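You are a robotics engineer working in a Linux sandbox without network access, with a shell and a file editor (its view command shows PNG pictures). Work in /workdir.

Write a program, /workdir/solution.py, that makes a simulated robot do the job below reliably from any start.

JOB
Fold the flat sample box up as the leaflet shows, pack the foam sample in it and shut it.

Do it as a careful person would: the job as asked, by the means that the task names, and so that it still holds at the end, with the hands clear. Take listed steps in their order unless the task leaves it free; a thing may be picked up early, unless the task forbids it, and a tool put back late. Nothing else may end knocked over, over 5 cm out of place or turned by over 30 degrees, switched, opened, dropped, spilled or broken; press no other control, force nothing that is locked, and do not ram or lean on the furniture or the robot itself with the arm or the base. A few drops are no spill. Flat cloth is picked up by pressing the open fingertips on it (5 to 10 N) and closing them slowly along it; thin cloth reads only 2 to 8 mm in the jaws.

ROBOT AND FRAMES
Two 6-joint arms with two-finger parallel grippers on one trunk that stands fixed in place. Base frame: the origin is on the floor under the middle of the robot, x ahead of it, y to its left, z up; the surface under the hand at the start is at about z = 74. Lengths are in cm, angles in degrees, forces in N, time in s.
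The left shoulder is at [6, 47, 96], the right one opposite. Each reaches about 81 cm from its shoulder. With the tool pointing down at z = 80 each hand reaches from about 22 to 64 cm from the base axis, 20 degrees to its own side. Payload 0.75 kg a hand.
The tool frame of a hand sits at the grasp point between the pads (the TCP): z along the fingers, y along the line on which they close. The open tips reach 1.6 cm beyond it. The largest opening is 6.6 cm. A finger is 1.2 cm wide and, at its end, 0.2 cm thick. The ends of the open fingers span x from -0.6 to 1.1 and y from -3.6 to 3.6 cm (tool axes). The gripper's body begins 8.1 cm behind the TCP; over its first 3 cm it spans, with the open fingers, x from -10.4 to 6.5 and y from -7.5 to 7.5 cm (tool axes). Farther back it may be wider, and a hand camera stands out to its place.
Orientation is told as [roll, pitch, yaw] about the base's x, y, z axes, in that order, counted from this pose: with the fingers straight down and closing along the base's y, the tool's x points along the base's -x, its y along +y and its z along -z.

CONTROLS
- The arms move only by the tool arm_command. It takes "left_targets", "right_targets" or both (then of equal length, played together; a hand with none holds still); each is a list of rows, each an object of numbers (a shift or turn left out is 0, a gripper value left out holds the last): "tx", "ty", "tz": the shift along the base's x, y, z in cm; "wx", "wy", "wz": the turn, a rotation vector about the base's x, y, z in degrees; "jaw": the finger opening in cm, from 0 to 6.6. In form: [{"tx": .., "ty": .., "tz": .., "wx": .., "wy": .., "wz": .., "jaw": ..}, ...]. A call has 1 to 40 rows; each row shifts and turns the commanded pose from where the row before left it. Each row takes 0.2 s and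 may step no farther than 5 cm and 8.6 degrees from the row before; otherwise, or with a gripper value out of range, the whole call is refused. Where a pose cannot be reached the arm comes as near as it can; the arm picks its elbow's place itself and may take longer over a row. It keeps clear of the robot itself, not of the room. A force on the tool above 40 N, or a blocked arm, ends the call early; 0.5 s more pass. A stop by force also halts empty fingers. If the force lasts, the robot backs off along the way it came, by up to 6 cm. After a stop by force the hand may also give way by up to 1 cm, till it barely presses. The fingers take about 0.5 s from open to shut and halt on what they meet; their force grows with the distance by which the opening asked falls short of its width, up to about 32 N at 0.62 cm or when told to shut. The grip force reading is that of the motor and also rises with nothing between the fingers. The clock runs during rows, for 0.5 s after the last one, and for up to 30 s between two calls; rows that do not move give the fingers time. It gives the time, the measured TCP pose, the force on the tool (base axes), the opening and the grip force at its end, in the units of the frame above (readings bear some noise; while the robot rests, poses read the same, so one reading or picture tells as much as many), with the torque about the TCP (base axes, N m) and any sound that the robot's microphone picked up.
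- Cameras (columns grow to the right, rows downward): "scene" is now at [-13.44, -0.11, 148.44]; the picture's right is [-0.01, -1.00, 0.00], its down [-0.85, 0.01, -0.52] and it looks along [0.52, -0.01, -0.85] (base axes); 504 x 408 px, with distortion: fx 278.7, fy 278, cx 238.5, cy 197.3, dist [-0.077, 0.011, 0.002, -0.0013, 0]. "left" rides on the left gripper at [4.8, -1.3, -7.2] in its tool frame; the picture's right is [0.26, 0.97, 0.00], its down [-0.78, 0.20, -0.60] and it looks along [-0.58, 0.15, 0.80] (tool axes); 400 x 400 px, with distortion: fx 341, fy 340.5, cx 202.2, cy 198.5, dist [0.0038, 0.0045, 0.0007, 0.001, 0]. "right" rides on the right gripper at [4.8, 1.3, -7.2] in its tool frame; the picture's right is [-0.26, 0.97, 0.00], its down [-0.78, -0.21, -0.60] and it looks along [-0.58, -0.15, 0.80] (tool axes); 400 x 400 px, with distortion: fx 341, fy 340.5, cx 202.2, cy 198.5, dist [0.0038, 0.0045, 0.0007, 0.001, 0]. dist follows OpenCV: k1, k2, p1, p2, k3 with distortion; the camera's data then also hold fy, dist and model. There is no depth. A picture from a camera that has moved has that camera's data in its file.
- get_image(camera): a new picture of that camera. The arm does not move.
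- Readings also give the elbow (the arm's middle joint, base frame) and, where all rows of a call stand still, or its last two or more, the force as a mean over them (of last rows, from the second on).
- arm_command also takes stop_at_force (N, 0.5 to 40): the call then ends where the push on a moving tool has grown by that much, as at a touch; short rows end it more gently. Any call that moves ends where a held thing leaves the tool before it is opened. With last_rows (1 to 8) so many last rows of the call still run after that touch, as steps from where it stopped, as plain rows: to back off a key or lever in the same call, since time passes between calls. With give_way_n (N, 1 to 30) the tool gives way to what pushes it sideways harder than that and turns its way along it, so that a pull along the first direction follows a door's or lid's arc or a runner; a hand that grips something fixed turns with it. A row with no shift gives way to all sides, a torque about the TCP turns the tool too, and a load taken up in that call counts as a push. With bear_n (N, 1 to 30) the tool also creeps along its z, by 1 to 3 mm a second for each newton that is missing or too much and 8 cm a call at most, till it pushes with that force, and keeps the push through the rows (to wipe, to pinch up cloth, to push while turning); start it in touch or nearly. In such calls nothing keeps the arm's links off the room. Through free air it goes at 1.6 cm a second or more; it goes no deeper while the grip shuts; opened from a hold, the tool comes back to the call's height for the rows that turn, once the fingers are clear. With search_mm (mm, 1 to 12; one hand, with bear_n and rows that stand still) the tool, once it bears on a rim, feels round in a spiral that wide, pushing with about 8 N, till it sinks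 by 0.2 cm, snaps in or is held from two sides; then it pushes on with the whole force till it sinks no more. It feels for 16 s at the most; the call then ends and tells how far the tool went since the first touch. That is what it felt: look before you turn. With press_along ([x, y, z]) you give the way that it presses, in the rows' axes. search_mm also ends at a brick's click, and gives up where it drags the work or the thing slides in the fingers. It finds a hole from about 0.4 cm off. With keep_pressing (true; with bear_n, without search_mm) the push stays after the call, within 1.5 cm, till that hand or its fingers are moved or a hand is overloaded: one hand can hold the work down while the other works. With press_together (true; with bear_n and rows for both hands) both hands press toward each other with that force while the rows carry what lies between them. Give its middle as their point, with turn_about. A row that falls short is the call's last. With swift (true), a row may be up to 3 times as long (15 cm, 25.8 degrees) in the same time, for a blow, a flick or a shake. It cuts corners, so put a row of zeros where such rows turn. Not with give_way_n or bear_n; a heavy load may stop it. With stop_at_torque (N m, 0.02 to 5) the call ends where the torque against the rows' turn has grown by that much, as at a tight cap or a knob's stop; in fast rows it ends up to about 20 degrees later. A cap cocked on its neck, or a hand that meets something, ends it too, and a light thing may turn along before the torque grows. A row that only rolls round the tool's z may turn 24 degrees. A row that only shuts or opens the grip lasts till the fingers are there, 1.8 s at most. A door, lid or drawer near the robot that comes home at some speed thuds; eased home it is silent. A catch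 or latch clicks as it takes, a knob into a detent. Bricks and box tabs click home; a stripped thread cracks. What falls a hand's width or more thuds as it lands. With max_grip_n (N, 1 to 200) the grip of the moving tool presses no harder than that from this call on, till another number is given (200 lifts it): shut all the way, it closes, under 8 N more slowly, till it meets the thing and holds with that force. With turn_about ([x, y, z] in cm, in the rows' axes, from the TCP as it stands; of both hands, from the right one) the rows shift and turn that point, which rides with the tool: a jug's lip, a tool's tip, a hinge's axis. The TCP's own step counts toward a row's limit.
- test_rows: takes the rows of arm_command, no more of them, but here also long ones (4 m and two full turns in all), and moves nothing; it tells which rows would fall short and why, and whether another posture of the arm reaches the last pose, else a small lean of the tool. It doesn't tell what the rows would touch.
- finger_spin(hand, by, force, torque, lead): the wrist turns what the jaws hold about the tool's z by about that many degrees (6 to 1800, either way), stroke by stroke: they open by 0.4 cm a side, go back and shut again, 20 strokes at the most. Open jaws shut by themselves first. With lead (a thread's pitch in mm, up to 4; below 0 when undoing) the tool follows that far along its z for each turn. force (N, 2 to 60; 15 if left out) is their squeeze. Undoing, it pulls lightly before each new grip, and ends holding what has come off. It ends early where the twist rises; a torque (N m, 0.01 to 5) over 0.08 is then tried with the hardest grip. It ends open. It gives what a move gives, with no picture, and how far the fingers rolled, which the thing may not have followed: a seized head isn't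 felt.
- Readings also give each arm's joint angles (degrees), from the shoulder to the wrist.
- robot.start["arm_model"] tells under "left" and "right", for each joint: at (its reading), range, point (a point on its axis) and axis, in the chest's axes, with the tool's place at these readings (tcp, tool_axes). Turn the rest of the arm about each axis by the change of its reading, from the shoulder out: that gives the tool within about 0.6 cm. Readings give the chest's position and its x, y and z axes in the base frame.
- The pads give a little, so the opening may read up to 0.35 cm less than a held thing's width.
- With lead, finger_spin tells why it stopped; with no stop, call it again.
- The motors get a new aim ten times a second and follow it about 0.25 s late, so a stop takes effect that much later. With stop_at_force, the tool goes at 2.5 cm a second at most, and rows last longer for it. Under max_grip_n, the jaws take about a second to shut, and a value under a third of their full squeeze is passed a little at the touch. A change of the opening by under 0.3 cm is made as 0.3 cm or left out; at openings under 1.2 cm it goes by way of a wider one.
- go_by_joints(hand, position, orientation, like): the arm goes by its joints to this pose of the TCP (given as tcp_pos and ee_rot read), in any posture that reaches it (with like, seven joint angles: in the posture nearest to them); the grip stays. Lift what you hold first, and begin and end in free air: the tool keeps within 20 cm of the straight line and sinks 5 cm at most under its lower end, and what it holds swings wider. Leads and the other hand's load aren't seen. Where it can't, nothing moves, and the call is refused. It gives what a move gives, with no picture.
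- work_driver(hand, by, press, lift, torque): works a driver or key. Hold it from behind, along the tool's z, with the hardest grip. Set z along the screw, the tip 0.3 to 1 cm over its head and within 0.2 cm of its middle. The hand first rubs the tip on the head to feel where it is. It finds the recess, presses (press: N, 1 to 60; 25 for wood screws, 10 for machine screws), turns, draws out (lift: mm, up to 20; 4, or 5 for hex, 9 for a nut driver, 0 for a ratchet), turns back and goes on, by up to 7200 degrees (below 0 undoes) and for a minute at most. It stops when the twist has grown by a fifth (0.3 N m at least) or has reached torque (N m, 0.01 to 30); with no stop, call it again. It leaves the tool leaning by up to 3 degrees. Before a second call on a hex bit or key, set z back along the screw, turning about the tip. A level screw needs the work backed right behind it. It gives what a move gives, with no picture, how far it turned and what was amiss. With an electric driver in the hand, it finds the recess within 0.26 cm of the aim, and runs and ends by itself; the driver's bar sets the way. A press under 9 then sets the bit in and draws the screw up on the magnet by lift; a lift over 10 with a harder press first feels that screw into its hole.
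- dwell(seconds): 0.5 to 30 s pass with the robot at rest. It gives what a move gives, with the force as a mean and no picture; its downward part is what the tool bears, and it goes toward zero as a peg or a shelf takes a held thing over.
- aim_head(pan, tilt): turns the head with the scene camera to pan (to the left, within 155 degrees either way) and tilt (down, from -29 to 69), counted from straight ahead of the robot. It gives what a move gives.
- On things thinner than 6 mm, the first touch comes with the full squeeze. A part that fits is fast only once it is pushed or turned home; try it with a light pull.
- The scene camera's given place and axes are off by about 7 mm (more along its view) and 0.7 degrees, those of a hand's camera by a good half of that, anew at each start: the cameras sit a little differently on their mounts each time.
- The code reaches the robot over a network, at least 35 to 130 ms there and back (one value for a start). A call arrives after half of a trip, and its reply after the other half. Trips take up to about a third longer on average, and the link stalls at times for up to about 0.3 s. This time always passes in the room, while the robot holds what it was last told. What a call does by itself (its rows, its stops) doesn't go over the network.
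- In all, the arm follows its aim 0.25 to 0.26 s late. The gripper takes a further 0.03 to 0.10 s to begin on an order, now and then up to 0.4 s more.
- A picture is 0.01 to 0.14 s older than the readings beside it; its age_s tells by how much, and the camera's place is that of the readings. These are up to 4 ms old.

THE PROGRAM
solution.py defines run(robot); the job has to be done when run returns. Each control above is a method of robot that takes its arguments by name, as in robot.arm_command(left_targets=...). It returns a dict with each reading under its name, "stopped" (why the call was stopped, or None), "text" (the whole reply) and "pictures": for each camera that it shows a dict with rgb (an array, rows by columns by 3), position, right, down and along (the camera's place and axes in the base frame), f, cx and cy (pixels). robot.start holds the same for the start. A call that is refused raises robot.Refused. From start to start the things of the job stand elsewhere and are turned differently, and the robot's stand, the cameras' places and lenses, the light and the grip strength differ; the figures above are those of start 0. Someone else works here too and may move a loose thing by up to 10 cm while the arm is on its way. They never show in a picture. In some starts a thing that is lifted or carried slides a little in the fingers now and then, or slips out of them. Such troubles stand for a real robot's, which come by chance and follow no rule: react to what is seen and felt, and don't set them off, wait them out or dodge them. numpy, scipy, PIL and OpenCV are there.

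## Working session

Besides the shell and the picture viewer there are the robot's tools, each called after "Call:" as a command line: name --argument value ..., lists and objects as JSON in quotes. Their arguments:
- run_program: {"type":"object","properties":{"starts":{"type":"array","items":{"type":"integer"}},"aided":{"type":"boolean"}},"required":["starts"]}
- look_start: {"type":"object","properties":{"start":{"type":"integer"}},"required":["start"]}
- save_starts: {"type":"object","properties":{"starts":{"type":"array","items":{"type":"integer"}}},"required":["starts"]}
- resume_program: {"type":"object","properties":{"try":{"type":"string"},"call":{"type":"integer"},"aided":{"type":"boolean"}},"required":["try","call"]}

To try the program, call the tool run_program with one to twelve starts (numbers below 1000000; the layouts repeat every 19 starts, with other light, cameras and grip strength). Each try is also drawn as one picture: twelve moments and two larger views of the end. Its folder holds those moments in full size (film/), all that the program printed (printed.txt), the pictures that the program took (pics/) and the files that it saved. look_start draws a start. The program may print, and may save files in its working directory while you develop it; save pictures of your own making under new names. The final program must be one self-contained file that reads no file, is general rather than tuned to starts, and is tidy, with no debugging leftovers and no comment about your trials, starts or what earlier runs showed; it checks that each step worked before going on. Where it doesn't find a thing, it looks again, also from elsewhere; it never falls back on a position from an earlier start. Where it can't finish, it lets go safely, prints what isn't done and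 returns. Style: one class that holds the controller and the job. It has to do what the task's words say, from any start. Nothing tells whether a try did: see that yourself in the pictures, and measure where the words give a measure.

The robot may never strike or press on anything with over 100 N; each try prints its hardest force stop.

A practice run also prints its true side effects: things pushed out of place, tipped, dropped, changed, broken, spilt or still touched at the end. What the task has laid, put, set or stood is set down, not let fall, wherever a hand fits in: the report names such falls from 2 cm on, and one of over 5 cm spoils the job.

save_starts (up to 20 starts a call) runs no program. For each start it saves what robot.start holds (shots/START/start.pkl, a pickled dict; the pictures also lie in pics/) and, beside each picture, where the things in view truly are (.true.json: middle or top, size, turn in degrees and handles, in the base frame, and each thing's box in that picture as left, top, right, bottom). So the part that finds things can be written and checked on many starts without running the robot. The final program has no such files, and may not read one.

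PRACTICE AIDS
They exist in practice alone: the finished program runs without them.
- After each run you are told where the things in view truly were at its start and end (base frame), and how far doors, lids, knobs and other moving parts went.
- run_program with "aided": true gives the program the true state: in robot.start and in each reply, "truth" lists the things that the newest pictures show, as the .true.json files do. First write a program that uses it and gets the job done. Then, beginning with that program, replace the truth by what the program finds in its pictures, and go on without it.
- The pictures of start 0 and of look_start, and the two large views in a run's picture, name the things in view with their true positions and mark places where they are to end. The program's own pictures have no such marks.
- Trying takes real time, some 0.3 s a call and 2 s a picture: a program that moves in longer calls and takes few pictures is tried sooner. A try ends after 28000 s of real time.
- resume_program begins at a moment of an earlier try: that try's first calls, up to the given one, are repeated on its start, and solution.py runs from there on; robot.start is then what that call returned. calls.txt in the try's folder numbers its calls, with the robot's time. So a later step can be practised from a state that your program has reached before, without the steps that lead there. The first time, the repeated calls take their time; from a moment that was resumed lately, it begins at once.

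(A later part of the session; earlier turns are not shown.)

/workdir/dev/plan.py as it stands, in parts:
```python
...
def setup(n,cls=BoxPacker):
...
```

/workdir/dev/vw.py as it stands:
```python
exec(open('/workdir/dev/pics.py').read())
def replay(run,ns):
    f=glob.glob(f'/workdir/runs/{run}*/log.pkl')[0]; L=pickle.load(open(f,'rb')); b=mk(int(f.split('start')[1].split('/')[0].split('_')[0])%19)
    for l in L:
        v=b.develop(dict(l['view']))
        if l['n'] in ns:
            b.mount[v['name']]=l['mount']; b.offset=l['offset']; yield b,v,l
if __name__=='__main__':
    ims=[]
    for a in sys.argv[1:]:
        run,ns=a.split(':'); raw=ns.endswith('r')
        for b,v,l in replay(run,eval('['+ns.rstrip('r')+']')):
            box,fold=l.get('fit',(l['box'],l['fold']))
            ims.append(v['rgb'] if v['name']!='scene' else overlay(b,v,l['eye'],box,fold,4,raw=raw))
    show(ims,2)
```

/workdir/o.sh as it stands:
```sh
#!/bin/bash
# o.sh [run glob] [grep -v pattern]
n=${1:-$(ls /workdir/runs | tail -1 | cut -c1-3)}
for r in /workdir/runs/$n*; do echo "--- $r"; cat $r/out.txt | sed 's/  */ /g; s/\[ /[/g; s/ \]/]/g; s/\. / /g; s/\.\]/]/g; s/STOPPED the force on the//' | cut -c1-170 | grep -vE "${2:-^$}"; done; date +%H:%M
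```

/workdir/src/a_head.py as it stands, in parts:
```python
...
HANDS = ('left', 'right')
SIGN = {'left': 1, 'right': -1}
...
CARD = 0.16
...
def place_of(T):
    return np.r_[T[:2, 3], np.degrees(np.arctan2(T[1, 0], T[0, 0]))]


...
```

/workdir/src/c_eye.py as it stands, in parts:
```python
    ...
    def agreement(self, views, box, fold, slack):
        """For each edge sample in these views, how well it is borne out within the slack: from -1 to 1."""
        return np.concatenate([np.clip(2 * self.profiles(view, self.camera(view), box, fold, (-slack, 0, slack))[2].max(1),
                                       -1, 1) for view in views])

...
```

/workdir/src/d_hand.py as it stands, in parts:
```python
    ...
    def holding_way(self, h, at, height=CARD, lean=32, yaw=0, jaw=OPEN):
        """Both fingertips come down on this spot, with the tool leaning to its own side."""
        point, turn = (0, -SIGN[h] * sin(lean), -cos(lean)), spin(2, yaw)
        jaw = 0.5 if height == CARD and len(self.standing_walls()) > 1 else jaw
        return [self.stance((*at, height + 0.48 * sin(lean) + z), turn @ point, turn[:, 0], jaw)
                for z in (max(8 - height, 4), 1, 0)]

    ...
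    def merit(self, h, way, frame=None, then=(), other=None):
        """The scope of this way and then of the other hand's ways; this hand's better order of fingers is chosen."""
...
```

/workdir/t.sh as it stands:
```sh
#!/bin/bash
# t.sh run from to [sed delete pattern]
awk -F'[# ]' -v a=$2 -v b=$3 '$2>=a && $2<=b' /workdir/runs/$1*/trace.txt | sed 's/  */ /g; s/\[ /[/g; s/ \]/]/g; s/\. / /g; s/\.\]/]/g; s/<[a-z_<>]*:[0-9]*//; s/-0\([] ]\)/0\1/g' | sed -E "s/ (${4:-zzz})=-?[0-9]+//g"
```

```bash
cd /workdir; ./o.sh 083_start20 | sed -n '8,60p' | cut -c1-120; ./t.sh 083_start20 58 104 | head -50; ./o.sh 083_start31 | sed -n '8,90p' | cut -c1-120
```

```text
 #42 look 195/6 [40.9 19.1 31.7] err[0.1 0.6 0.4]
 sightings [7, 7] cost 33 [0.2 -0.4 0.8 -2.2 -0.7 -0.6] [0.5 0.1 0 0.1 -1.9 -0.5] table [53 17 0.5] leaflet [61.5 27.5 2
== raise_sides call 42 t=114 cpu=20
 #43 look 197/5 [40.9 19.1 31.7] err[0.1 0.6 0.5]
 carry foam [46.3 -13.1 101.2]
 #63 look 199/6 [40.9 19.1 31.7] err[0.1 0.6 0.4]
 foam [58.8 -25.8 90] true [58.5 -26.8 -90]
 to [58.8 -25.8 90]
 drag to [36.2 2.5 31.7]
 #65 look 180/12 [40.9 19.1 31.7] err[0 0.6 0.4]
 #71 STOPPED stopped in row 5 (left hand): the force on the tool passed its limit at 40 N (the readings are from after t
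 LET GO <run_path>.Stuck: a move ended early: stopped in row 5 (left hand): the force on the tool passed its limit at 40
== raise_sides2 call 73 t=169 cpu=25
 #74 look 198/6 [41.1 18 32.2] err[0.1 0.6 0.4]
 foam [58.8 -25.8 90] true [58.5 -26.8 -90]
 drag to [36.2 2.5 32.2]
 #76 look 178/13 [41 18 32.2] err[0.1 0.6 0.5]
 #81 STOPPED stopped in row 3 (left hand): the force on the tool passed its limit at 40 N (the readings are from after t
 LET GO <run_path>.Stuck: a move ended early: stopped in row 3 (left hand): the force on the tool passed its limit at 40
== raise_sides3 call 83 t=186 cpu=27
 #84 look 199/6 [41.1 17.9 32.3] err[0.1 0.6 0.4]
 foam [58.8 -25.8 90] true [58.5 -26.8 -90]
 drag to [36.2 2.5 32.3]
 #86 look 179/13 [41.1 17.9 32.3] err[0.1 0.6 0.4]
 #91 STOPPED stopped in row 5 (left hand): the force on the tool passed its limit at 40 N (the readings are from after t
 LET GO <run_path>.Stuck: a move ended early: stopped in row 5 (left hand): the force on the tool passed its limit at 40
== raise_sides4 call 93 t=203 cpu=29
 #94 look 199/6 [41.2 16.9 32.7] err[0.1 0.6 0.5]
 foam [58.8 -25.8 90] true [58.5 -26.8 -90]
 drag to [36.2 2.5 32.7]
 #96 look 178/12 [41.2 16.8 32.8] err[0.1 0.6 0.5]
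 #102 STOPPED stopped in row 5 (left hand): the force on the tool passed its limit at 40 N (the readings are from after 
 LET GO <run_path>.Stuck: a move ended early: stopped in row 5 (left hand): the force on the tool passed its limit at 40
== raise_sides5 call 104 t=222 cpu=31
end 104 221.9 cpu=31
#104 final [41.3 15.1 32.9] nbe=1
04:35
#58 settle:363 r:[-8.3 -47.8 0.7] miss[0 -0.1 -0.1] j4.32 [40.9 18.5 31.3] 
#59 settle:363 r:[-8.3 -47.8 0.6] miss[0 0 0] j4.36 [40.9 18.5 31.3] 
#60 reach:1379 r:[-8.6 -47.7 0.2] miss[0.3 0 0.4] j6.59 [40.9 18.5 31.3] 
#61 reach:1379 r:[-8.5 -47.9 9] miss[0.1 0.1 0] j6.59 [40.9 18.5 31.3] 
#62 travel:448 r:[-40 -45 28.7] miss[0.1 0.2 -0.3] j6.59 [40.9 18.5 31.3] 
#64 travel:448 l:[0 3.8 8.1] miss[-0.1 0.2 0.1] j6.59 [40.9 18.5 31.3] 
#66 hold:1140 l:[-0.1 4 1.5] miss[0.1 0 -0.1] j6.59 [40.9 18.5 31.3] 
#67 settle:363 l:[0.1 3.8 1.3] miss[-0.2 0.1 0.1] j6.59 [40.9 18.5 31.3] 
#68 settle:363 l:[0 4 1.4] miss[0.1 0 0] j6.59 [40.9 18.5 31.3] 
#69 hold:1143 l:[0.1 4.1 0.5] miss[0 -0.1 -0.1] j6.59 [40.9 18.5 31.3] 
#70 hold:1145 l:[0.1 4 0.4] miss[-0.1 0 0] j6.59 [41 18.4 31.3] 
#71 drag:1301 l:[-0.4 3.1 0.4] miss[-1.5 -4 0] j6.59 [41 17.4 31.6] 
#72 let_go:1812 l:[1.3 5.9 7] miss[0.1 -0.2 0.2] j6.59 [41 17.4 31.7] 
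#73 travel:448 l:[2.5 23.4 28.8] miss[-0.1 -0.3 -0.4] j6.59 [41 17.5 31.8] 
#75 travel:448 l:[-0.2 4 7.7] miss[0.1 0.1 0.5] j6.59 [41 17.4 31.7] 
#77 hold:1140 l:[-0.1 3.9 1.5] miss[0 0.2 -0.1] j6.59 [41 17.4 31.7] 
#78 settle:363 l:[0 4 1.3] miss[0 0 0.1] j6.59 [41 17.4 31.7] 
#79 hold:1143 l:[0.1 4 0.5] miss[-0.1 0 -0.1] j6.59 [41 17.4 31.8] 
#80 hold:1145 l:[0.1 3.9 0.4] miss[-0.1 0 0] j6.59 [41 17.4 31.8] 
#81 drag:1301 l:[0 3.8 0.5] miss[-1.6 -4.5 -0.1] j6.59 [41.1 17.2 31.7] 
#82 let_go:1812 l:[1.7 6.4 7.1] miss[0.1 -0.1 0.1] j6.59 [41 17.3 31.9] 
#83 travel:448 l:[3 24.2 28.4] miss[0 -0.1 0] j6.59 [41 17.3 31.9] 
#85 travel:448 l:[-0.3 4.1 7.9] miss[0.3 0 0.3] j6.59 [41 17.3 31.9] 
#87 hold:1140 l:[-0.1 4 1.2] miss[0 0.1 0.2] j6.59 [41 17.3 31.9] 
#88 settle:363 l:[-0.1 4 1.4] miss[0.1 0 0] j6.59 [41 17.3 31.9] 
#89 hold:1143 l:[0 4 0.5] miss[0 0 -0.1] j6.59 [41 17.3 31.9] 
#90 hold:1145 l:[0 3.9 0.4] miss[-0.1 0.1 0] j6.59 [41.1 17.2 31.7] 
#91 drag:1301 l:[-0.5 3 0.5] miss[-1.5 -3.5 -0.1] j6.59 [41.1 16.2 32.2] 
#92 let_go:1812 l:[1.1 5.6 7] miss[0.1 0 0.2] j6.59 [41.1 16.2 32.2] 
#93 travel:448 l:[3.1 24.5 28.8] miss[0 -0.3 -0.4] j6.59 [41.1 16.2 32.3] 
#95 travel:448 l:[-0.2 4.2 7.6] miss[0.2 0 0.6] j6.59 [41.1 16.2 32.2] 
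#97 hold:1140 l:[-0.2 4.2 1.4] miss[0.2 -0.1 0] j6.59 [41.1 16.2 32.2] 
#98 settle:363 l:[0 3.9 1.3] miss[0 0.1 0.1] j6.59 [41.1 16.2 32.2] 
#99 settle:363 l:[0.1 4 1.3] miss[0 -0.1 0.1] j6.59 [41.1 16.2 32.2] 
#100 hold:1143 l:[-0.1 4.1 0.5] miss[0.1 0 -0.1] j6.59 [41.1 16.2 32.2] 
#101 hold:1145 l:[0 4 0.4] miss[0.1 0 0] j6.59 [41.1 16.2 32.2] 
#102 drag:1301 l:[-0.5 3 0.5] miss[-1.6 -3.2 -0.1] j6.59 [41.3 15 32.4] nbe=1
#103 let_go:1812 l:[1.1 5.7 6.9] miss[0.2 -0.1 0.3] j6.59 [41.3 15.1 32.9] nbe=1
#104 travel:448 l:[3.7 25.4 28.6] miss[0.1 -0.2 -0.2] j6.59 [41.3 15.1 32.9] nbe=1
== raise_sides call 40 t=110 cpu=20
 #41 look 166/4 [30.5 12.7 -10.1] err[1 0.1 0.2]
 carry foam [34 -11.8 92.2]
 #60 look 173/5 [30.5 12.7 -10.1] err[1 0.1 0.1]
 to [55.7 -22.9 90.4]
 drag to [30.6 2.5 -10.1]
 #62 look 151/5 [30.6 12.7 -10.1] err[1 0.1 0.1]
 #73 look 172/7 [30.9 3.8 -9.3] err[0.9 0.1 -0]
 arranged ('right', -4.5, 5) 5s
 #75 look 142/10 [30.9 3.8 -9.3] err[0.9 0.1 0]
 #84 look 121/21 [30.9 3.7 -9.2] err[0.9 0.1 0.1]
 #92 look 120/24 [30.7 3.6 -10.1] err[0.9 0.1 0.2] fs=16(16)
 #92 look 120/24 [30.7 3.6 -10.1] err[0.9 0.1 0.2] fs=16(16)
 #92 look 119/24 [30.7 3.6 -10.1] err[0.9 0.1 0.2] fs=17(16)
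 #92 look 119/24 [30.7 3.6 -10.1] err[0.9 0.1 0.1] fs=17(16)
 #92 look 119/24 [30.7 3.6 -10.1] err[0.9 0.1 0.1] fs=17(16)
 #100 look 268/10 [30.5 3.7 -10.5] err[0.7 0.1 -0.2] fs=83 ffe=-6(-6) fbe=-3(-6)
 carry foam [55.7 -22.9 90.4]
 #120 look 268/12 [30.5 3.7 -10.5] err[0.7 0.1 -0.2] fs=83 ffe=-6(-6) fbe=-3(-6)
 to [59 -29.1 180]
 drag to [36.2 -5.2 31]
 #122 look 255/25 [30.5 3.7 -10.4] err[0.7 0.1 -0.2]
 #132 look 271/7 [36.3 -5.4 30.9] err[0.6 0 -0.1] fs=83 ffe=-6 fbe=-3(-6)
 arranged ('left', 4, 0) 6s
 #134 look 250/10 [36.3 -5.3 30.9] err[0.6 0.1 -0.4]
 #142 look 208/12 [36.3 -5.3 30.7] err[0.6 0.1 -0.5]
 #148 STOPPED stopped in row 15 (right hand): the force on the tool passed its limit at 49 N (the readings are from afte
 LET GO <run_path>.Stuck: a move ended early: stopped in row 15 (right hand): the force on the tool passed its limit at 
== raise_sides2 call 153 t=338 cpu=38
 #154 look 268/7 [36.4 -4.9 31.2] err[0.6 -0 -0.3] fs=83 ffe=-7 fbe=-3(-6) ns=6(6) nw=-0
 arranged ('left', 4, 0) 0s
 #156 look 246/9 [36.3 -4.8 31.1] err[0.6 0.1 -0.5] nw=-0(8)
 #161 look 208/22 [36.7 -4.8 31] err[0.9 -0 -0.4] nw=-0(8)
 #164 STOPPED stopped in row 14 (right hand): the force on the tool passed its limit at 48 N (the readings are from afte
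 LET GO <run_path>.Stuck: a move ended early: stopped in row 14 (right hand): the force on the tool passed its limit at 
== raise_sides3 call 169 t=377 cpu=41
 #170 look 267/7 [36.6 -4.6 31.2] err[0.6 -0.1 -0.3] fs=83 ffe=-7 fbe=-3(-6) ns=5(5) nw=-0
 arranged ('left', 4, 0) 0s
 #172 look 244/10 [36.5 -4.5 31.1] err[0.6 0.1 -0.5] nw=-0(9)
 #177 look 206/24 [37 -4.7 30.9] err[1.1 -0.1 -0.6] nw=-0(9)
 #183 STOPPED stopped in row 15 (right hand): the force on the tool passed its limit at 48 N (the readings are from afte
 LET GO <run_path>.Stuck: a move ended early: stopped in row 15 (right hand): the force on the tool passed its limit at 
== raise_sides4 call 188 t=418 cpu=43
 #189 look 269/8 [37.1 -4.4 30.1] err[0.7 -0 -0.6] fs=83 ffe=-6 fbe=-3(-6) ns=6(6) nw=-0(10)
 arranged ('left', 4, 0) 0s
 #191 look 243/14 [37.1 -4.3 30] err[0.6 0.1 -0.5] nw=-0(10)
 #199 look 211/25 [37.6 -4.4 29.7] err[1.1 -0 -0.8] nw=-0(10)
 #207 STOPPED stopped in row 3 (left hand): the force on the tool passed its limit at 40 N (the readings are from after 
 LET GO <run_path>.Stuck: a move ended early: stopped in row 3 (left hand): the force on the tool passed its limit at 40
== raise_sides5 call 212 t=467 cpu=45
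end 212 466.9 cpu=46
#212 final [36.8 -4.1 30.1] lid=-2 flap=1 fbe=-6 ns=7 nw=14
04:35
```

```bash
cd /workdir; f(){ awk -v a=$2 -v b=$3 -v h=$4 '/^[0-9]+ [a-z_]+ /{n=$1} n>=a && n<=b && $0 ~ h"_force:" {print n, $0}' runs/$1/texts.txt | cut -c1-150; }; grep -n -m1 -A22 '^71 ' runs/083_start20/texts.txt | cut -c1-200; for a in "083_start20 68 71 left" "082_start1 68 71 left" "082_start13 45 49 left" "082_start8 68 72 left" "083_start31 63 71 right" "083_start31 134 150 right"; do echo $a; f $a; done; ./t.sh 083_start31 61 72;  ./t.sh 083_start31 133 152 'fs|ffe|fbe'; ./t.sh 083_start31 200 208 'fs|ffe|fbe'
```

```text
991:71 arm_command clock: 162.5
992-left_tcp_pos: [39.48, 22.07, 75.95]
993-left_ee_rot: [1.1, 31.7, 90.8]
994-left_force: [0.8, -0.6, 3.0]
995-left_moment: [0.15, 0.02, -0.01]
996-left_opening: 6.59
997-left_finger_force: 0.1
998-left_joint angles: [23.1, 31.7, 0.0, 116.4, 59.9, 34.4, 62.1]
999-left_elbow: [25.19, 38.79, 118.4]
1000-right_tcp_pos: [30.01, -40.75, 104.23]
1001-right_ee_rot: [-0.6, 1.4, -1.4]
1002-right_force: [-1.5, -1.2, -0.8]
1003-right_moment: [0.07, -0.11, 0.02]
1004-right_opening: 6.59
1005-right_finger_force: 0.1
1006-right_joint angles: [14.8, -19.9, 0.0, 113.7, -0.2, 87.6, 16.1]
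1007-right_elbow: [1.61, -48.21, 126.21]
1008-left joints allow a turn about the tool's z of: [230.0, -110.0]
1009-chest position: [-0.01, 0.01, 96.0]
1010-chest axes: [[1.0, 0.0, 0.0001], [0.0, 1.0, 0.0], [-0.0001, 0.0, 1.0]]
1011-head pan, tilt: [0.0, 55.9]
1012-stops so far: 1, the hardest at 40 N
1013-stopped in row 5 (left hand): the force on the tool passed its limit at 40 N (the readings are from after the stop); the commanded pose is now the measured one
083_start20 68 71 left
68 left_force: [7.5, -4.2, -6.7]
69 left_force: [-8.8, 3.9, 8.2]
70 left_force: [-10.7, 10.1, 19.9]
71 left_force: [0.8, -0.6, 3.0]
082_start1 68 71 left
68 left_force: [-6.5, 3.8, 4.1]
69 left_force: [-6.6, 5.1, 6.6]
70 left_force: [-9.7, 5.0, 21.7]
71 left_force: [-2.2, 0.8, 4.2]
082_start13 45 49 left
45 left_force: [-6.6, 4.4, 3.8]
46 left_force: [-9.2, 5.5, 7.3]
47 left_force: [-11.3, 11.3, 19.9]
48 left_force: [-0.8, 11.5, 18.2]
49 left_force: [13.4, 0.7, 14.6]
082_start8 68 72 left
68 left_force: [0.0, -1.2, 4.4]
69 left_force: [-4.5, 7.1, 6.6]
70 left_force: [-6.3, 12.4, 20.5]
71 left_force: [-1.6, 16.8, 14.5]
72 left_force: [2.3, 13.9, 13.1]
083_start31 63 71 right
63 right_force: [-6.8, -13.3, 3.6]
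64 right_force: [-7.9, -11.7, 4.6]
65 right_force: [8.3, 15.6, -6.0]
66 right_force: [-0.6, -1.7, -6.3]
67 right_force: [-7.0, -12.4, 3.7]
68 right_force: [-2.5, -8.9, 14.5]
69 right_force: [4.9, 15.0, 11.3]
70 right_force: [0.4, 10.4, 14.3]
71 right_force: [-1.6, -0.5, -6.1]
083_start31 134 150 right
135 right_force: [2.0, 2.3, 4.1]
136 right_force: [6.2, 7.5, -5.6]
137 right_force: [1.8, 2.2, 3.4]
138 right_force: [-2.4, -3.1, -6.9]
139 right_force: [-2.4, -5.5, 7.0]
140 right_force: [-7.0, -9.9, 19.6]
141 right_force: [-5.3, -9.9, 22.8]
143 right_force: [-4.2, -10.3, 23.1]
144 right_force: [-4.0, -10.0, 22.5]
145 right_force: [-4.7, -9.4, 22.5]
146 right_force: [-4.5, -9.0, 22.7]
147 right_force: [-4.1, -8.7, 21.0]
148 right_force: [-3.7, -3.7, 6.7]
149 right_force: [-2.3, -1.5, 0.6]
150 right_force: [-0.7, -1.3, 0.8]
#61 travel:448 r:[0.4 -4.2 7.6] miss[-0.4 0.2 0.6] j6.6 [29.6 12.6 -10.2] 
#63 hold:1140 r:[-0.2 -4 1.4] miss[0.2 0 0] j6.6 [29.6 12.6 -10.2] 
#64 settle:363 r:[0 -3.9 1.4] miss[0 -0.1 0] j6.6 [29.6 12.6 -10.2] 
#65 settle:363 r:[0.1 -4 1.2] miss[-0.1 0.1 0.2] j6.6 [29.6 12.6 -10.2] 
#66 settle:363 r:[0.1 -4.1 1.3] miss[-0.1 0.1 0.1] j6.6 [29.6 12.6 -10.2] 
#67 hold:1143 r:[0 -3.8 0.6] miss[-0.1 -0.2 -0.2] j6.6 [29.6 12.6 -10.2] 
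#68 hold:1145 r:[0.1 -3.8 0.4] miss[-0.1 -0.2 0] j6.6 [29.6 12.6 -10.2] 
#69 drag:1301 r:[1.5 -13.1 0.5] miss[0.3 -1 -0.1] j6.57 [29.6 5 -9.6] 
#70 drag:1302 r:[1.8 -14.1 0.4] miss[0.3 -0.9 0] j6.6 [29.8 4 -9.6] 
#71 lift_off:1159 r:[0.5 -5 7.5] miss[0 0 -0.1] j6.6 [29.9 3.8 -9.3] 
#72 travel:448 r:[7.6 -42 28.6] miss[0 0.2 -0.2] j6.6 [30 3.7 -9.3] 
#133 travel:448 r:[-12.7 -3.1 7.6] miss[0.1 0.2 0.6] j1.49 [35.7 -5.4 31.3]
#135 hold:1140 r:[-12.4 -2.8 1.4] miss[0 -0.3 0] j1.49 [35.7 -5.4 31.3]
#136 settle:363 r:[-12.4 -2.9 1.5] miss[-0.1 -0.2 -0.1] j1.49 [35.7 -5.4 31.3]
#137 settle:363 r:[-12.6 -3.2 1.2] miss[-0.1 0.1 0.1] j1.49 [35.7 -5.4 31.3]
#138 settle:363 r:[-12.6 -3.1 1.4] miss[0 0.1 0] j1.49 [35.7 -5.4 31.3]
#139 hold:1143 r:[-12.5 -3 0.4] miss[0 -0.1 0] j1.49 [35.7 -5.4 31.3]
#140 hold:1145 r:[-12.5 -3 0.3] miss[-0.1 -0.1 0] j1.49 [35.7 -5.4 31.2]
#141 travel:448 l:[10.3 4.1 7.8] miss[-0.3 -0.3 0.2] j3.97 [35.7 -5.4 31.2]
#143 pinch:1151 l:[9.7 3.8 2.4] miss[0.1 0.3 -0.1] j3.97 [35.7 -5.4 31.2]
#144 settle:363 l:[9.9 4.2 1.9] miss[0.2 -0.2 0.4] j3.97 [35.7 -5.4 31.2]
#145 settle:363 l:[10.1 4.2 1.9] miss[0 -0.2 0.4] j3.97 [35.7 -5.4 31.2]
#146 settle:363 l:[10.1 3.8 2.4] miss[-0.3 0.1 -0.1] j3.97 [35.7 -5.4 31.2]
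#147 pinch:1153 l:[9.8 3.7 2.6] miss[0 0.3 -0.3] j0.09 [35.7 -5.4 31.1]
#148 crack_near_side:1494 l:[6.3 3.9 11] miss[-2.6 -1.4 3.8] j0.09 [34.6 -5.5 32.7] tilt 24 front=2 back=4 lid=-18 ns=20 nw=13
#149 let_go:1812 l:[2.4 3.8 17.5] miss[0.2 0.1 -0.2] j6.54 [35.7 -4.9 31.6] back=1 lid=-2 ns=6 nw=8
#150 travel:448 l:[20.3 37.3 29.7] miss[-0.2 0.1 -0.5] j6.54 [35.7 -4.9 31.6] back=1 lid=-2 ns=6 nw=8
#151 travel:448 l:[18.3 41.8 28.5] miss[0 0 -0.1] j6.54 [35.7 -4.9 31.6] back=1 lid=-2 ns=6 nw=8
#152 let_go:1812 r:[-12.3 -4.9 7.8] miss[-0.1 0.1 0.2] j1.18 [35.7 -4.9 31.6] back=1 lid=-2 ns=6 nw=8
#200 pinch:1151 l:[9.8 4.6 1.9] miss[0.4 -0.5 0.4] j4.0 [36.5 -4.4 30.5] tilt 2 back=1 lid=-2 ns=2 nw=10
#201 settle:363 l:[9.8 4.6 1.9] miss[0.4 -0.4 0.4] j4.0 [36.5 -4.4 30.5] tilt 2 back=1 lid=-2 ns=2 nw=10
#202 settle:363 l:[9.8 4.5 1.9] miss[0.4 -0.4 0.4] j4.0 [36.5 -4.4 30.5] tilt 2 back=1 lid=-2 ns=2 nw=10
#203 settle:363 l:[9.9 4.4 1.8] miss[0.2 -0.3 0.5] j4.0 [36.5 -4.4 30.5] tilt 2 back=1 lid=-2 ns=2 nw=10
#204 pinch:1153 l:[9.4 4.3 2.1] miss[0.6 0 0.2] j0.09 [36.6 -4.4 30.2] tilt 3 back=1 lid=-2 ns=3 nw=10
#205 crack_near_side:1494 l:[5.2 4.7 12.6] miss[-1.3 -1.6 2.2] j0.09 [34.8 -5 31.7] tilt 33 back=3 lid=-12 ns=23 nw=31
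#207 crack_near_side:1496 l:[5.8 4.6 11.7] miss[2.9 1 -4.7] j0.09 [35.1 -4.8 31.7] tilt 30 front=1 back=3 lid=-14 ns=24 nw=26
#208 let_go:1812 l:[1.4 4.5 17.7] miss[0.4 0 0] j6.6 [36.8 -4 30.1] back=1 lid=-2 ns=7 nw=14
```

```bash
cd /workdir; cat > /tmp/q.py <<'EOF'
__name__='x'
exec(open('/workdir/dev/plan.py').read())
for n in (1,8,13,3,5):
    b=setup(n,Sim); print(n,place_of(b.box))
    for h in HANDS:
        for y in (0,4,11,17):
            print(h,y,[round(b.merit(h,b.holding_way(h,(0,y*SIGN[h]),CARD,lean,yaw)),1) for lean in (45,30,12,-12) for yaw in (0,-35,35)])
EOF
python3 /tmp/q.py | sed 's/np.float64//g; s/[()]//g'
```

```text
1 [40.9 18.4 31. ]
left 0 [1.5, 1.5, 1.5, 0.3, 4.7, -0.7, 6.2, 8.3, 6.0, 8.1, 8.1, 8.1]
left 4 [1.5, 1.5, 1.3, 0.7, 4.7, -0.8, 4.7, 7.4, 4.3, 8.1, 8.1, 8.1]
left 11 [1.0, 1.5, -0.4, 2.1, 4.7, -1.1, 2.5, 5.5, 1.6, 8.1, 8.1, 8.1]
left 17 [1.0, 1.5, -5.0, 3.6, 4.7, -2.6, 1.0, 4.3, -0.5, 8.1, 7.7, 8.1]
right 0 [-5.6, -5.6, -5.6, -5.6, -5.6, -5.6, -5.6, -5.6, -5.6, -5.6, -5.6, -5.6]
right 4 [-5.6, -0.9, -5.6, -5.6, -5.6, -5.6, -5.6, -5.6, -5.6, -5.6, -5.6, -5.6]
right 11 [-5.6, 1.4, -5.6, -5.6, -1.5, -5.6, -5.6, -5.6, -5.6, -5.6, -5.6, -5.6]
right 17 [-5.6, 1.5, -5.6, -5.6, 0.9, -5.6, -5.6, -5.6, -5.6, -5.6, -5.6, -5.6]
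8 [35.4 11.3 61. ]
left 0 [1.5, 1.5, 1.5, 0.8, -1.0, 3.9, 6.5, 6.2, 6.2, 7.7, 7.6, 8.1]
left 4 [0.5, 1.2, -0.7, 1.0, -1.4, 3.0, 5.3, 4.7, 6.2, 8.1, 8.1, 8.1]
left 11 [-6.8, -1.2, -6.0, -4.6, -1.4, -6.0, -1.7, -1.2, -2.9, 3.5, 1.4, 3.0]
left 17 [-0.8, -0.6, -6.8, -6.0, -30.0, -6.0, -5.6, -0.0, -4.4, -2.0, -1.2, 0.4]
right 0 [-5.6, 0.9, -5.6, -5.6, -0.1, -5.6, -5.6, -5.6, -5.6, -5.6, -5.6, -5.6]
right 4 [-5.6, -0.0, -5.6, -5.6, -1.1, -5.6, -5.6, -5.6, -5.6, -5.6, -5.6, -5.6]
right 11 [-5.6, -4.2, -5.6, -5.6, -5.6, -5.6, -5.6, -5.6, -5.6, -5.6, -5.6, -5.6]
right 17 [-5.6, -5.6, -5.6, -5.6, -5.6, -5.6, -5.6, -5.6, -5.6, -5.6, -5.6, -5.6]
13 [40.2 16.4 -3. ]
left 0 [1.5, 1.5, 1.5, 4.7, 4.7, -0.4, 8.3, 8.3, 6.2, 8.1, 8.1, 7.8]
left 4 [1.5, 1.5, 1.5, 4.7, 4.7, 0.4, 8.1, 8.3, 5.5, 8.1, 8.1, 8.1]
left 11 [1.5, 1.5, 1.5, 4.7, 4.7, 2.0, 7.6, 8.3, 4.5, 8.1, 8.1, 8.1]
left 17 [1.5, 1.5, 1.5, 4.7, 4.7, 3.5, 7.5, 8.3, 4.3, 8.1, 7.6, 8.1]
right 0 [-0.4, 1.1, -5.6, -5.6, -5.6, -5.6, -5.6, -5.6, -5.6, -5.6, -5.6, -5.6]
right 4 [1.5, 0.6, -5.6, 0.6, 2.0, -5.6, -5.6, -5.6, -5.6, -5.6, -5.6, -5.6]
right 11 [1.5, -2.3, 0.9, 4.7, 3.9, 1.1, 2.2, 2.3, -5.6, -5.6, -5.6, -5.6]
right 17 [1.5, -3.2, 1.5, 4.7, 1.5, 4.7, 6.3, 6.2, 4.6, -5.6, -5.6, 1.4]
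3 [32.1  6.4 14. ]
left 0 [1.5, 1.5, 1.5, 0.5, 4.7, -0.0, 6.5, 8.3, 6.2, 6.4, 7.4, 6.4]
left 4 [1.5, 1.5, 0.6, 0.4, 4.7, -0.8, 6.0, 8.3, 5.7, 8.0, 6.0, 8.1]
left 11 [1.5, 1.5, -0.4, 1.4, 4.7, -0.6, 3.5, 6.3, 2.9, 5.5, 3.8, 8.1]
left 17 [-0.5, 1.5, -7.2, 0.3, 4.7, -1.9, 1.8, 4.1, 0.7, 3.4, 1.7, 7.3]
right 0 [1.5, -1.9, 0.9, 4.7, 2.9, 2.0, 4.4, 4.9, 2.0, -5.6, -5.6, -5.6]
right 4 [1.5, -1.5, 1.5, 4.7, 1.5, 4.0, 6.4, 6.2, 4.6, -0.2, -5.6, 2.9]
right 11 [1.5, 0.6, 1.5, 4.7, 0.2, 3.9, 8.3, 6.2, 6.4, 5.4, 4.0, 6.7]
right 17 [1.5, 1.5, 1.5, 4.7, 0.3, 4.7, 7.5, 6.4, 6.2, 7.7, 6.8, 8.1]
5 [32.  28.4 -6. ]
left 0 [1.5, 1.5, 1.0, 4.7, 4.7, 2.5, 4.5, 7.8, 1.4, 7.7, 6.0, 8.1]
left 4 [1.5, 1.5, 1.0, 4.7, 4.7, 3.6, 4.5, 7.7, 1.3, 8.1, 5.5, 8.1]
left 11 [1.5, 1.5, 1.0, 4.7, 4.7, 4.7, 5.1, 8.0, 1.9, 6.7, 3.6, 8.1]
left 17 [1.5, 1.5, 1.5, 4.7, 4.7, 4.7, 6.1, 8.3, 2.9, 5.5, 2.3, 8.1]
right 0 [-5.6, -5.6, -5.6, -5.6, -5.6, -5.6, -5.6, -5.6, -5.6, -5.6, -5.6, -5.6]
right 4 [-5.6, -5.6, -5.6, -5.6, -5.6, -5.6, -5.6, -5.6, -5.6, -5.6, -5.6, -5.6]
right 11 [1.5, 0.6, -5.6, 1.0, 0.2, -5.6, -5.6, -5.6, -5.6, -5.6, -5.6, -5.6]
right 17 [1.2, -0.4, 1.5, 4.4, 2.0, 2.4, 1.5, 1.5, -5.6, -5.6, -5.6, -5.6]
```

```bash
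cd /workdir; cat > o2.sh <<'EOF'
#!/bin/bash
# o2.sh run glob: only the looks with free folds, and the events
./o.sh "$1" '^ #[0-9]+ look [0-9]+/[0-9]+ \[[^]]*\]( err\[[^]]*\])?( [a-z]+=-?0\(-?[0-9]+\))*$|^  ?to |arranged|^ foam' | sed -E 's/ err\[[^]]*\]//; s/ cpu=[0-9]+//' | awk '{k=$1$2} k!=p||$2!="look"{print} {p=k}' | cut -c1-130
EOF
chmod +x o2.sh; ./o2.sh 083_start27; ./o2.sh 083_start35
```

```text
--- /workdir/runs/083_start27
== get_ready call 0 t=0
 sightings [7, 7] cost 26 [-0.7 -0.1 0.2 1.5 1.8 2.5] [1.5 0.3 -0.7 -3 1.1 3.4] table [43 24 44] leaflet [54 27 45]
== raise_sides call 40 t=107
 carry foam [55.8 -8.6 -11.3]
 drag to [33.1 0 61.2]
 #90 look 76/14 [33.6 1.2 51.3] fs=16(14)
 #98 look 211/5 [33.5 0.9 50.9] fs=77(81) ffe=-2 fbe=1(-1)
 #115 look 192/17 [33.5 1 50.8] fs=87(91) ffe=-21 fbe=-18(-20)
 drag to [38.1 9 29]
 #124 look 258/21 [38.1 9.3 28.4] fs=87(90) ffe=-21 fbe=-19(-20)
 #144 look 262/26 [38.1 9.5 27.5] fs=87(90) ffe=-21 fbe=-19(-20) ns=13 nw=0(18)
 drag to [40 7 25.5]
 #156 look 285/22 [40.1 6.8 24.7] fs=87(90) ffe=-21 fbe=-19(-20) ns=13 nw=11(18)
 #171 look 367/18 [40.2 6.9 24.8] fs=87(90) ffe=-21 fbe=-19(-20) ns=81 nfe=1(-1) nbe=-0(-1) nw=13(18)
== fold_ears call 171 t=415
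 #172 look 366/18 [40.2 6.9 24.7] ffe=-21 fbe=-19(-20) nfe=1(-1) nbe=-1(-1)
 drag to [36.2 1.2 7]
 #184 look 347/16 [36.3 1.4 6.2] ffe=-21 fbe=-19(-20) nfe=3(-1) nbe=-0(-1)
 #201 look 340/9 [36.4 1.5 6.8] ffe=-21 fbe=86(88) nfe=1(-1) nbe=-0(-1)
 #219 look 373/8 [36.5 1.5 5.8] ffe=-22 fbe=86(88) nfe=89(87) nbe=-0(-1)
 drag to [36.2 0 4]
 #228 look 370/9 [36.3 -0 3.3] ffe=-22(-20) fbe=86(88) nfe=89(87) nbe=-0(-1)
 #246 look 382/1 [36.4 -0.2 3.1] ffe=86(87) fbe=86(88) nfe=89(87) nbe=-0(-1)
 drag to [41.2 2.5 27]
 #255 look 400/2 [41.5 2.7 26.8] ffe=88 fbe=91(88) nfe=87(86) nbe=-1(-1)
 #273 look 413/2 [41.5 2.9 26.5] ffe=88 fbe=92(88) nfe=87(86) nbe=89(89)
== fold_front call 273 t=689
 #274 look 415/2 [41.5 2.9 26.4] front=4 inner=-7(-0)
 drag to [38.1 2.5 13]
 #283 look 368/0 [38 2.7 12] front=5(0) inner=-9(-0)
 #285 look 254/41 [38.1 2.7 12.1] inner=-9(-0)
 #290 look 265/23 [37.7 2.4 11.5] inner=-9(-0) ns=81(90)
 #300 look 274/17 [37.4 2.3 11.4] front=48(45) inner=-7(1) ns=81(90)
 #310 look 258/23 [37.5 2.4 12.4] top=90(74) inner=90(106) ns=81(89)
 #315 heard click, click
 #320 look 354/1 [37.4 2.4 12.1] front=89(90) inner=89(84)
== prepare_lid call 320 t=789
 #321 look 383/3 [37.4 2.3 12.4] back=5(-0) lid=-5(0) flap=-3(-0) fw=-1(0) nw=10(17)
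 drag to [40.6 0 17]
 #323 look 368/10 [37.4 2.3 12.4] ns=81(90)
 #333 look 372/3 [40.6 0.2 16.8] back=3(0) lid=-3(0) flap=-5(-0) fw=-0(0) nw=11(17)
 #336 look 349/1 [40.7 0.2 16.9] ns=81(90)
 #360 look 310/54 [40.5 0.6 17.9] back=36(31) lid=26(31) flap=4(2) fw=3(0) ns=81(90) nw=16(17)
 drag to [41.2 -1.2 33]
 #366 look 327/35 [40.4 0.6 18] ns=81(90)
 #376 look 355/20 [41.1 -1.2 32.3] back=36(31) lid=24(31) flap=4(2) fw=0(0) ns=81(90) nw=13(17)
 #378 look 346/32 [41.1 -1.2 32.3] ns=81(90)
 #391 look 417/28 [41.5 -0.8 33.2] back=30(29) lid=26(30) flap=-3(-3) fw=88(90) ns=81(90) nw=7
 #402 look 416/41 [41.9 -0.6 32.8] back=25(28) lid=32(30) flap=-5(-3) fw=87 ns=81(90) nw=101(91)
 drag to [36.2 6.5 11]
 #408 look 456/22 [41.2 -0.6 32.5] ns=81(90) nw=101(91)
 #418 look 451/30 [35.7 6.6 10.3] back=27(27) lid=29(29) flap=-4(-3) fw=87(90) nw=94(91)
 #421 look 403/35 [35.7 6.6 10.4] ns=81(90)
 #436 look 393/61 [35.6 7.1 11.8] back=8(5) lid=23(25) flap=67(65) fw=87(90) ns=81(90) nw=93(91)
== pack_foam call 440 t=1089
 #441 look 521/27 [35.6 6.9 10.7] back=1(5) lid=29(25) ns=81(90)
 carry foam [58.6 -25.6 -48]
 #460 look 521/26 [35.6 6.9 10.7] back=1(5) lid=29(25) ns=81(90)
== shut_lid call 460 t=1126
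 #461 look 524/25 [35.6 6.9 10.8] back=1(5) lid=30(25) flap=61(65) ns=81(90)
 #463 look 511/30 [35.6 6.9 10.8] ns=81(90)
 #470 look 392/23 [35.9 7 11.1] back=90 lid=38(37) flap=62(65) ns=81(90)
 #472 look 221/31 [35.9 7 11.5] back=89 lid=67(65) flap=57(65) ns=81(90)
 #481 look 165/4 [35.8 6.4 11.3] back=89 lid=85(85) flap=74 ns=81(90)
 #489 look 332/0 [35.7 6.1 11.4] back=85 lid=99(94) flap=88
end 489 1211.5
#489 final lid=94 fs=90 fbe=90
04:37
--- /workdir/runs/083_start35
== get_ready call 0 t=0
 sightings [7, 7] cost 14 [-0.3 -0.2 0.2 1.1 0.1 1.6] [-0.2 0.1 -0.3 0.8 0.5 -2.6] table [43 16.5 0.5] leaflet [51 20 0.5]
== raise_sides call 39 t=96
 carry foam [36.1 -21.4 -141]
 drag to [30.6 0 30.1]
 #90 look 117/8 [30.3 1.3 28.9] fs=14(12)
 #98 look 251/3 [30.2 1.3 28.8] fs=84(86) ffe=0 fbe=2(-2)
 drag to [36.2 0 29]
 #109 look 276/4 [36.6 -0.4 29.2] fs=84 ffe=0 fbe=2(-2)
 #132 look 279/7 [36.8 -0.8 28.2] fs=83 ffe=-1 fbe=2(-3) ns=14(14) nw=-0
 drag to [40 -10.2 19]
 #144 look 303/8 [38.9 -6.3 22.6] fs=83 ffe=-0(-1) fbe=1(-2) ns=14(14) nw=2(18)
 drag to [40 -10.2 19]
 #153 look 325/9 [40.2 -10.5 18.1] fs=82 ffe=0(-1) fbe=2 ns=14(14) nw=11(18)
 #172 look 377/8 [40.4 -10.7 18.4] fs=84 ffe=2(-1) fbe=4 ns=85(86) nfe=-5(-9) nbe=-6 nw=10(18)
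== fold_ears call 172 t=376
 #173 look 377/8 [40.4 -10.7 18.4] ffe=2(-1) fbe=4 nfe=-5(-9) nbe=-6
 #206 look 408/3 [40.4 -10.9 17.6] ffe=89(88) fbe=3 nfe=88(87) nbe=-6
 drag to [33.8 1.5 4]
 #219 look 414/1 [33.8 1.5 3.3] ffe=87(88) fbe=3(-2) nfe=91(87) nbe=-5(-8)
 #239 look 404/0 [33.8 1.7 3.8] ffe=86(88) fbe=88(88) nfe=90(87) nbe=-5(-8)
 drag to [40 -4 21]
 #251 look 385/4 [37.9 -1.7 20.8] ffe=89 fbe=93(88) nfe=89(87) nbe=-7
 drag to [40 -4 21]
 #263 look 388/9 [40 -4.2 21.2] ffe=89(88) fbe=92 nfe=88(87) nbe=-7
 #282 look 412/7 [39.8 -4.1 19.8] ffe=88(88) fbe=92 nfe=88(87) nbe=87
== fold_front call 282 t=632
 #283 look 413/7 [39.7 -4.1 19.7] front=3(0) inner=-4(-0)
 drag to [37.5 1.2 9]
 #292 look 379/13 [37.4 1.1 9.1] front=3(0) inner=-3(-0)
 #310 look 280/12 [36.7 1 9.9] front=45(43) inner=-2(1)
 #323 look 262/8 [37 1.2 11.1] top=90(72) inner=90(108)
 #331 heard click, click
 #337 look 375/2 [36.7 1.3 10.7] front=90(90) inner=88(88)
== prepare_lid call 337 t=745
 #338 look 407/3 [36.6 1.3 10.9] back=3(-0) lid=-3(0) flap=-4(-1) fw=1(1) nw=8(17)
 #340 look 344/8 [36.7 1.3 11.1] nw=8(17)
 #362 look 271/58 [36.6 1.5 12.1] back=26(25) lid=28(30) flap=3(2) fw=3(1) nw=15(17)
 drag to [42.5 -9 37]
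 #377 look 378/5 [41.9 -8.9 36.5] back=30 lid=22(30) flap=7(2) fw=1(1) nw=15(17)
 #395 look 405/8 [42.3 -8.5 36.8] back=26(24) lid=27(30) flap=-5(-4) fw=95(91) nw=10(17)
 #405 look 355/8 [42.7 -8.4 36.8] back=21(24) lid=33(30) flap=-9(-4) fw=89(91) nw=101(89)
 drag to [36.2 2.2 4]
 #410 look 450/9 [42 -8.5 35.7] nw=101(89)
 #418 look 477/33 [35.3 1.7 3.1] back=24(23) lid=28(29) flap=-5(-4) fw=88(91) nw=91(89)
 #433 look 372/16 [35.4 1.7 3.8] back=12(14) lid=22(18) flap=65(67) fw=88(91) nw=90(89)
== pack_foam call 436 t=1000
 #437 look 540/14 [35.3 1.6 2.9] back=10(14) lid=23(18)
 carry foam [61.4 -31.6 179.6]
 #458 look 541/16 [35.3 1.6 2.8] back=9(14) lid=24(18)
== shut_lid call 458 t=1042
 #459 look 543/15 [35.3 1.7 3.1] back=9(14) lid=25(18) flap=62(67)
 #471 look 391/38 [35.5 1.8 3.3] back=84 lid=35(36) flap=61(66)
 #473 look 215/29 [35.5 1.7 3.5] back=89 lid=64(61) flap=57(66)
 #482 look 211/1 [35.5 0.9 3.8] back=87 lid=87(86) flap=87
 #490 look 354/1 [35.2 0.7 3.8] back=84(88) lid=97 flap=66
end 490 1124.9
#490 final [35.5 0.7 3.5] front=90 top=89 inner=90 back=88 ffe=90
04:37
```

```bash
cd /workdir; cat > /tmp/q.py <<'EOF'
__name__='x'
exec(open('/workdir/dev/vw.py').read())
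for run,n in (('082_start13',406),('083_start27',481),('083_start35',482),('082_start8',447),('082_start8',477)):
    for b,v,l in replay(run,[n]):
        box,fold=l['fit']
        print(run,n,round(fold['lid']),[(a,round(b.agreement([v],box,{**fold,'flap':a},0.25).sum())) for a in (50,60,66,72,80,88,94,100)])
EOF
python3 /tmp/q.py; python3 dev/vw.py 083_start27:481r 083_start35:482r 082_start8:447r 082_start8:477r
```

```text
082_start13 406 79 [(50, 149), (60, 148), (66, 174), (72, 220), (80, 228), (88, 177), (94, 201), (100, 200)]
083_start27 481 85 [(50, 133), (60, 185), (66, 226), (72, 200), (80, 183), (88, 189), (94, 189), (100, 190)]
083_start35 482 87 [(50, 143), (60, 197), (66, 227), (72, 212), (80, 198), (88, 206), (94, 206), (100, 206)]
082_start8 447 77 [(50, 157), (60, 158), (66, 159), (72, 194), (80, 231), (88, 216), (94, 214), (100, 220)]
082_start8 477 77 [(50, 153), (60, 198), (66, 209), (72, 201), (80, 159), (88, 163), (94, 146), (100, 145)]
```

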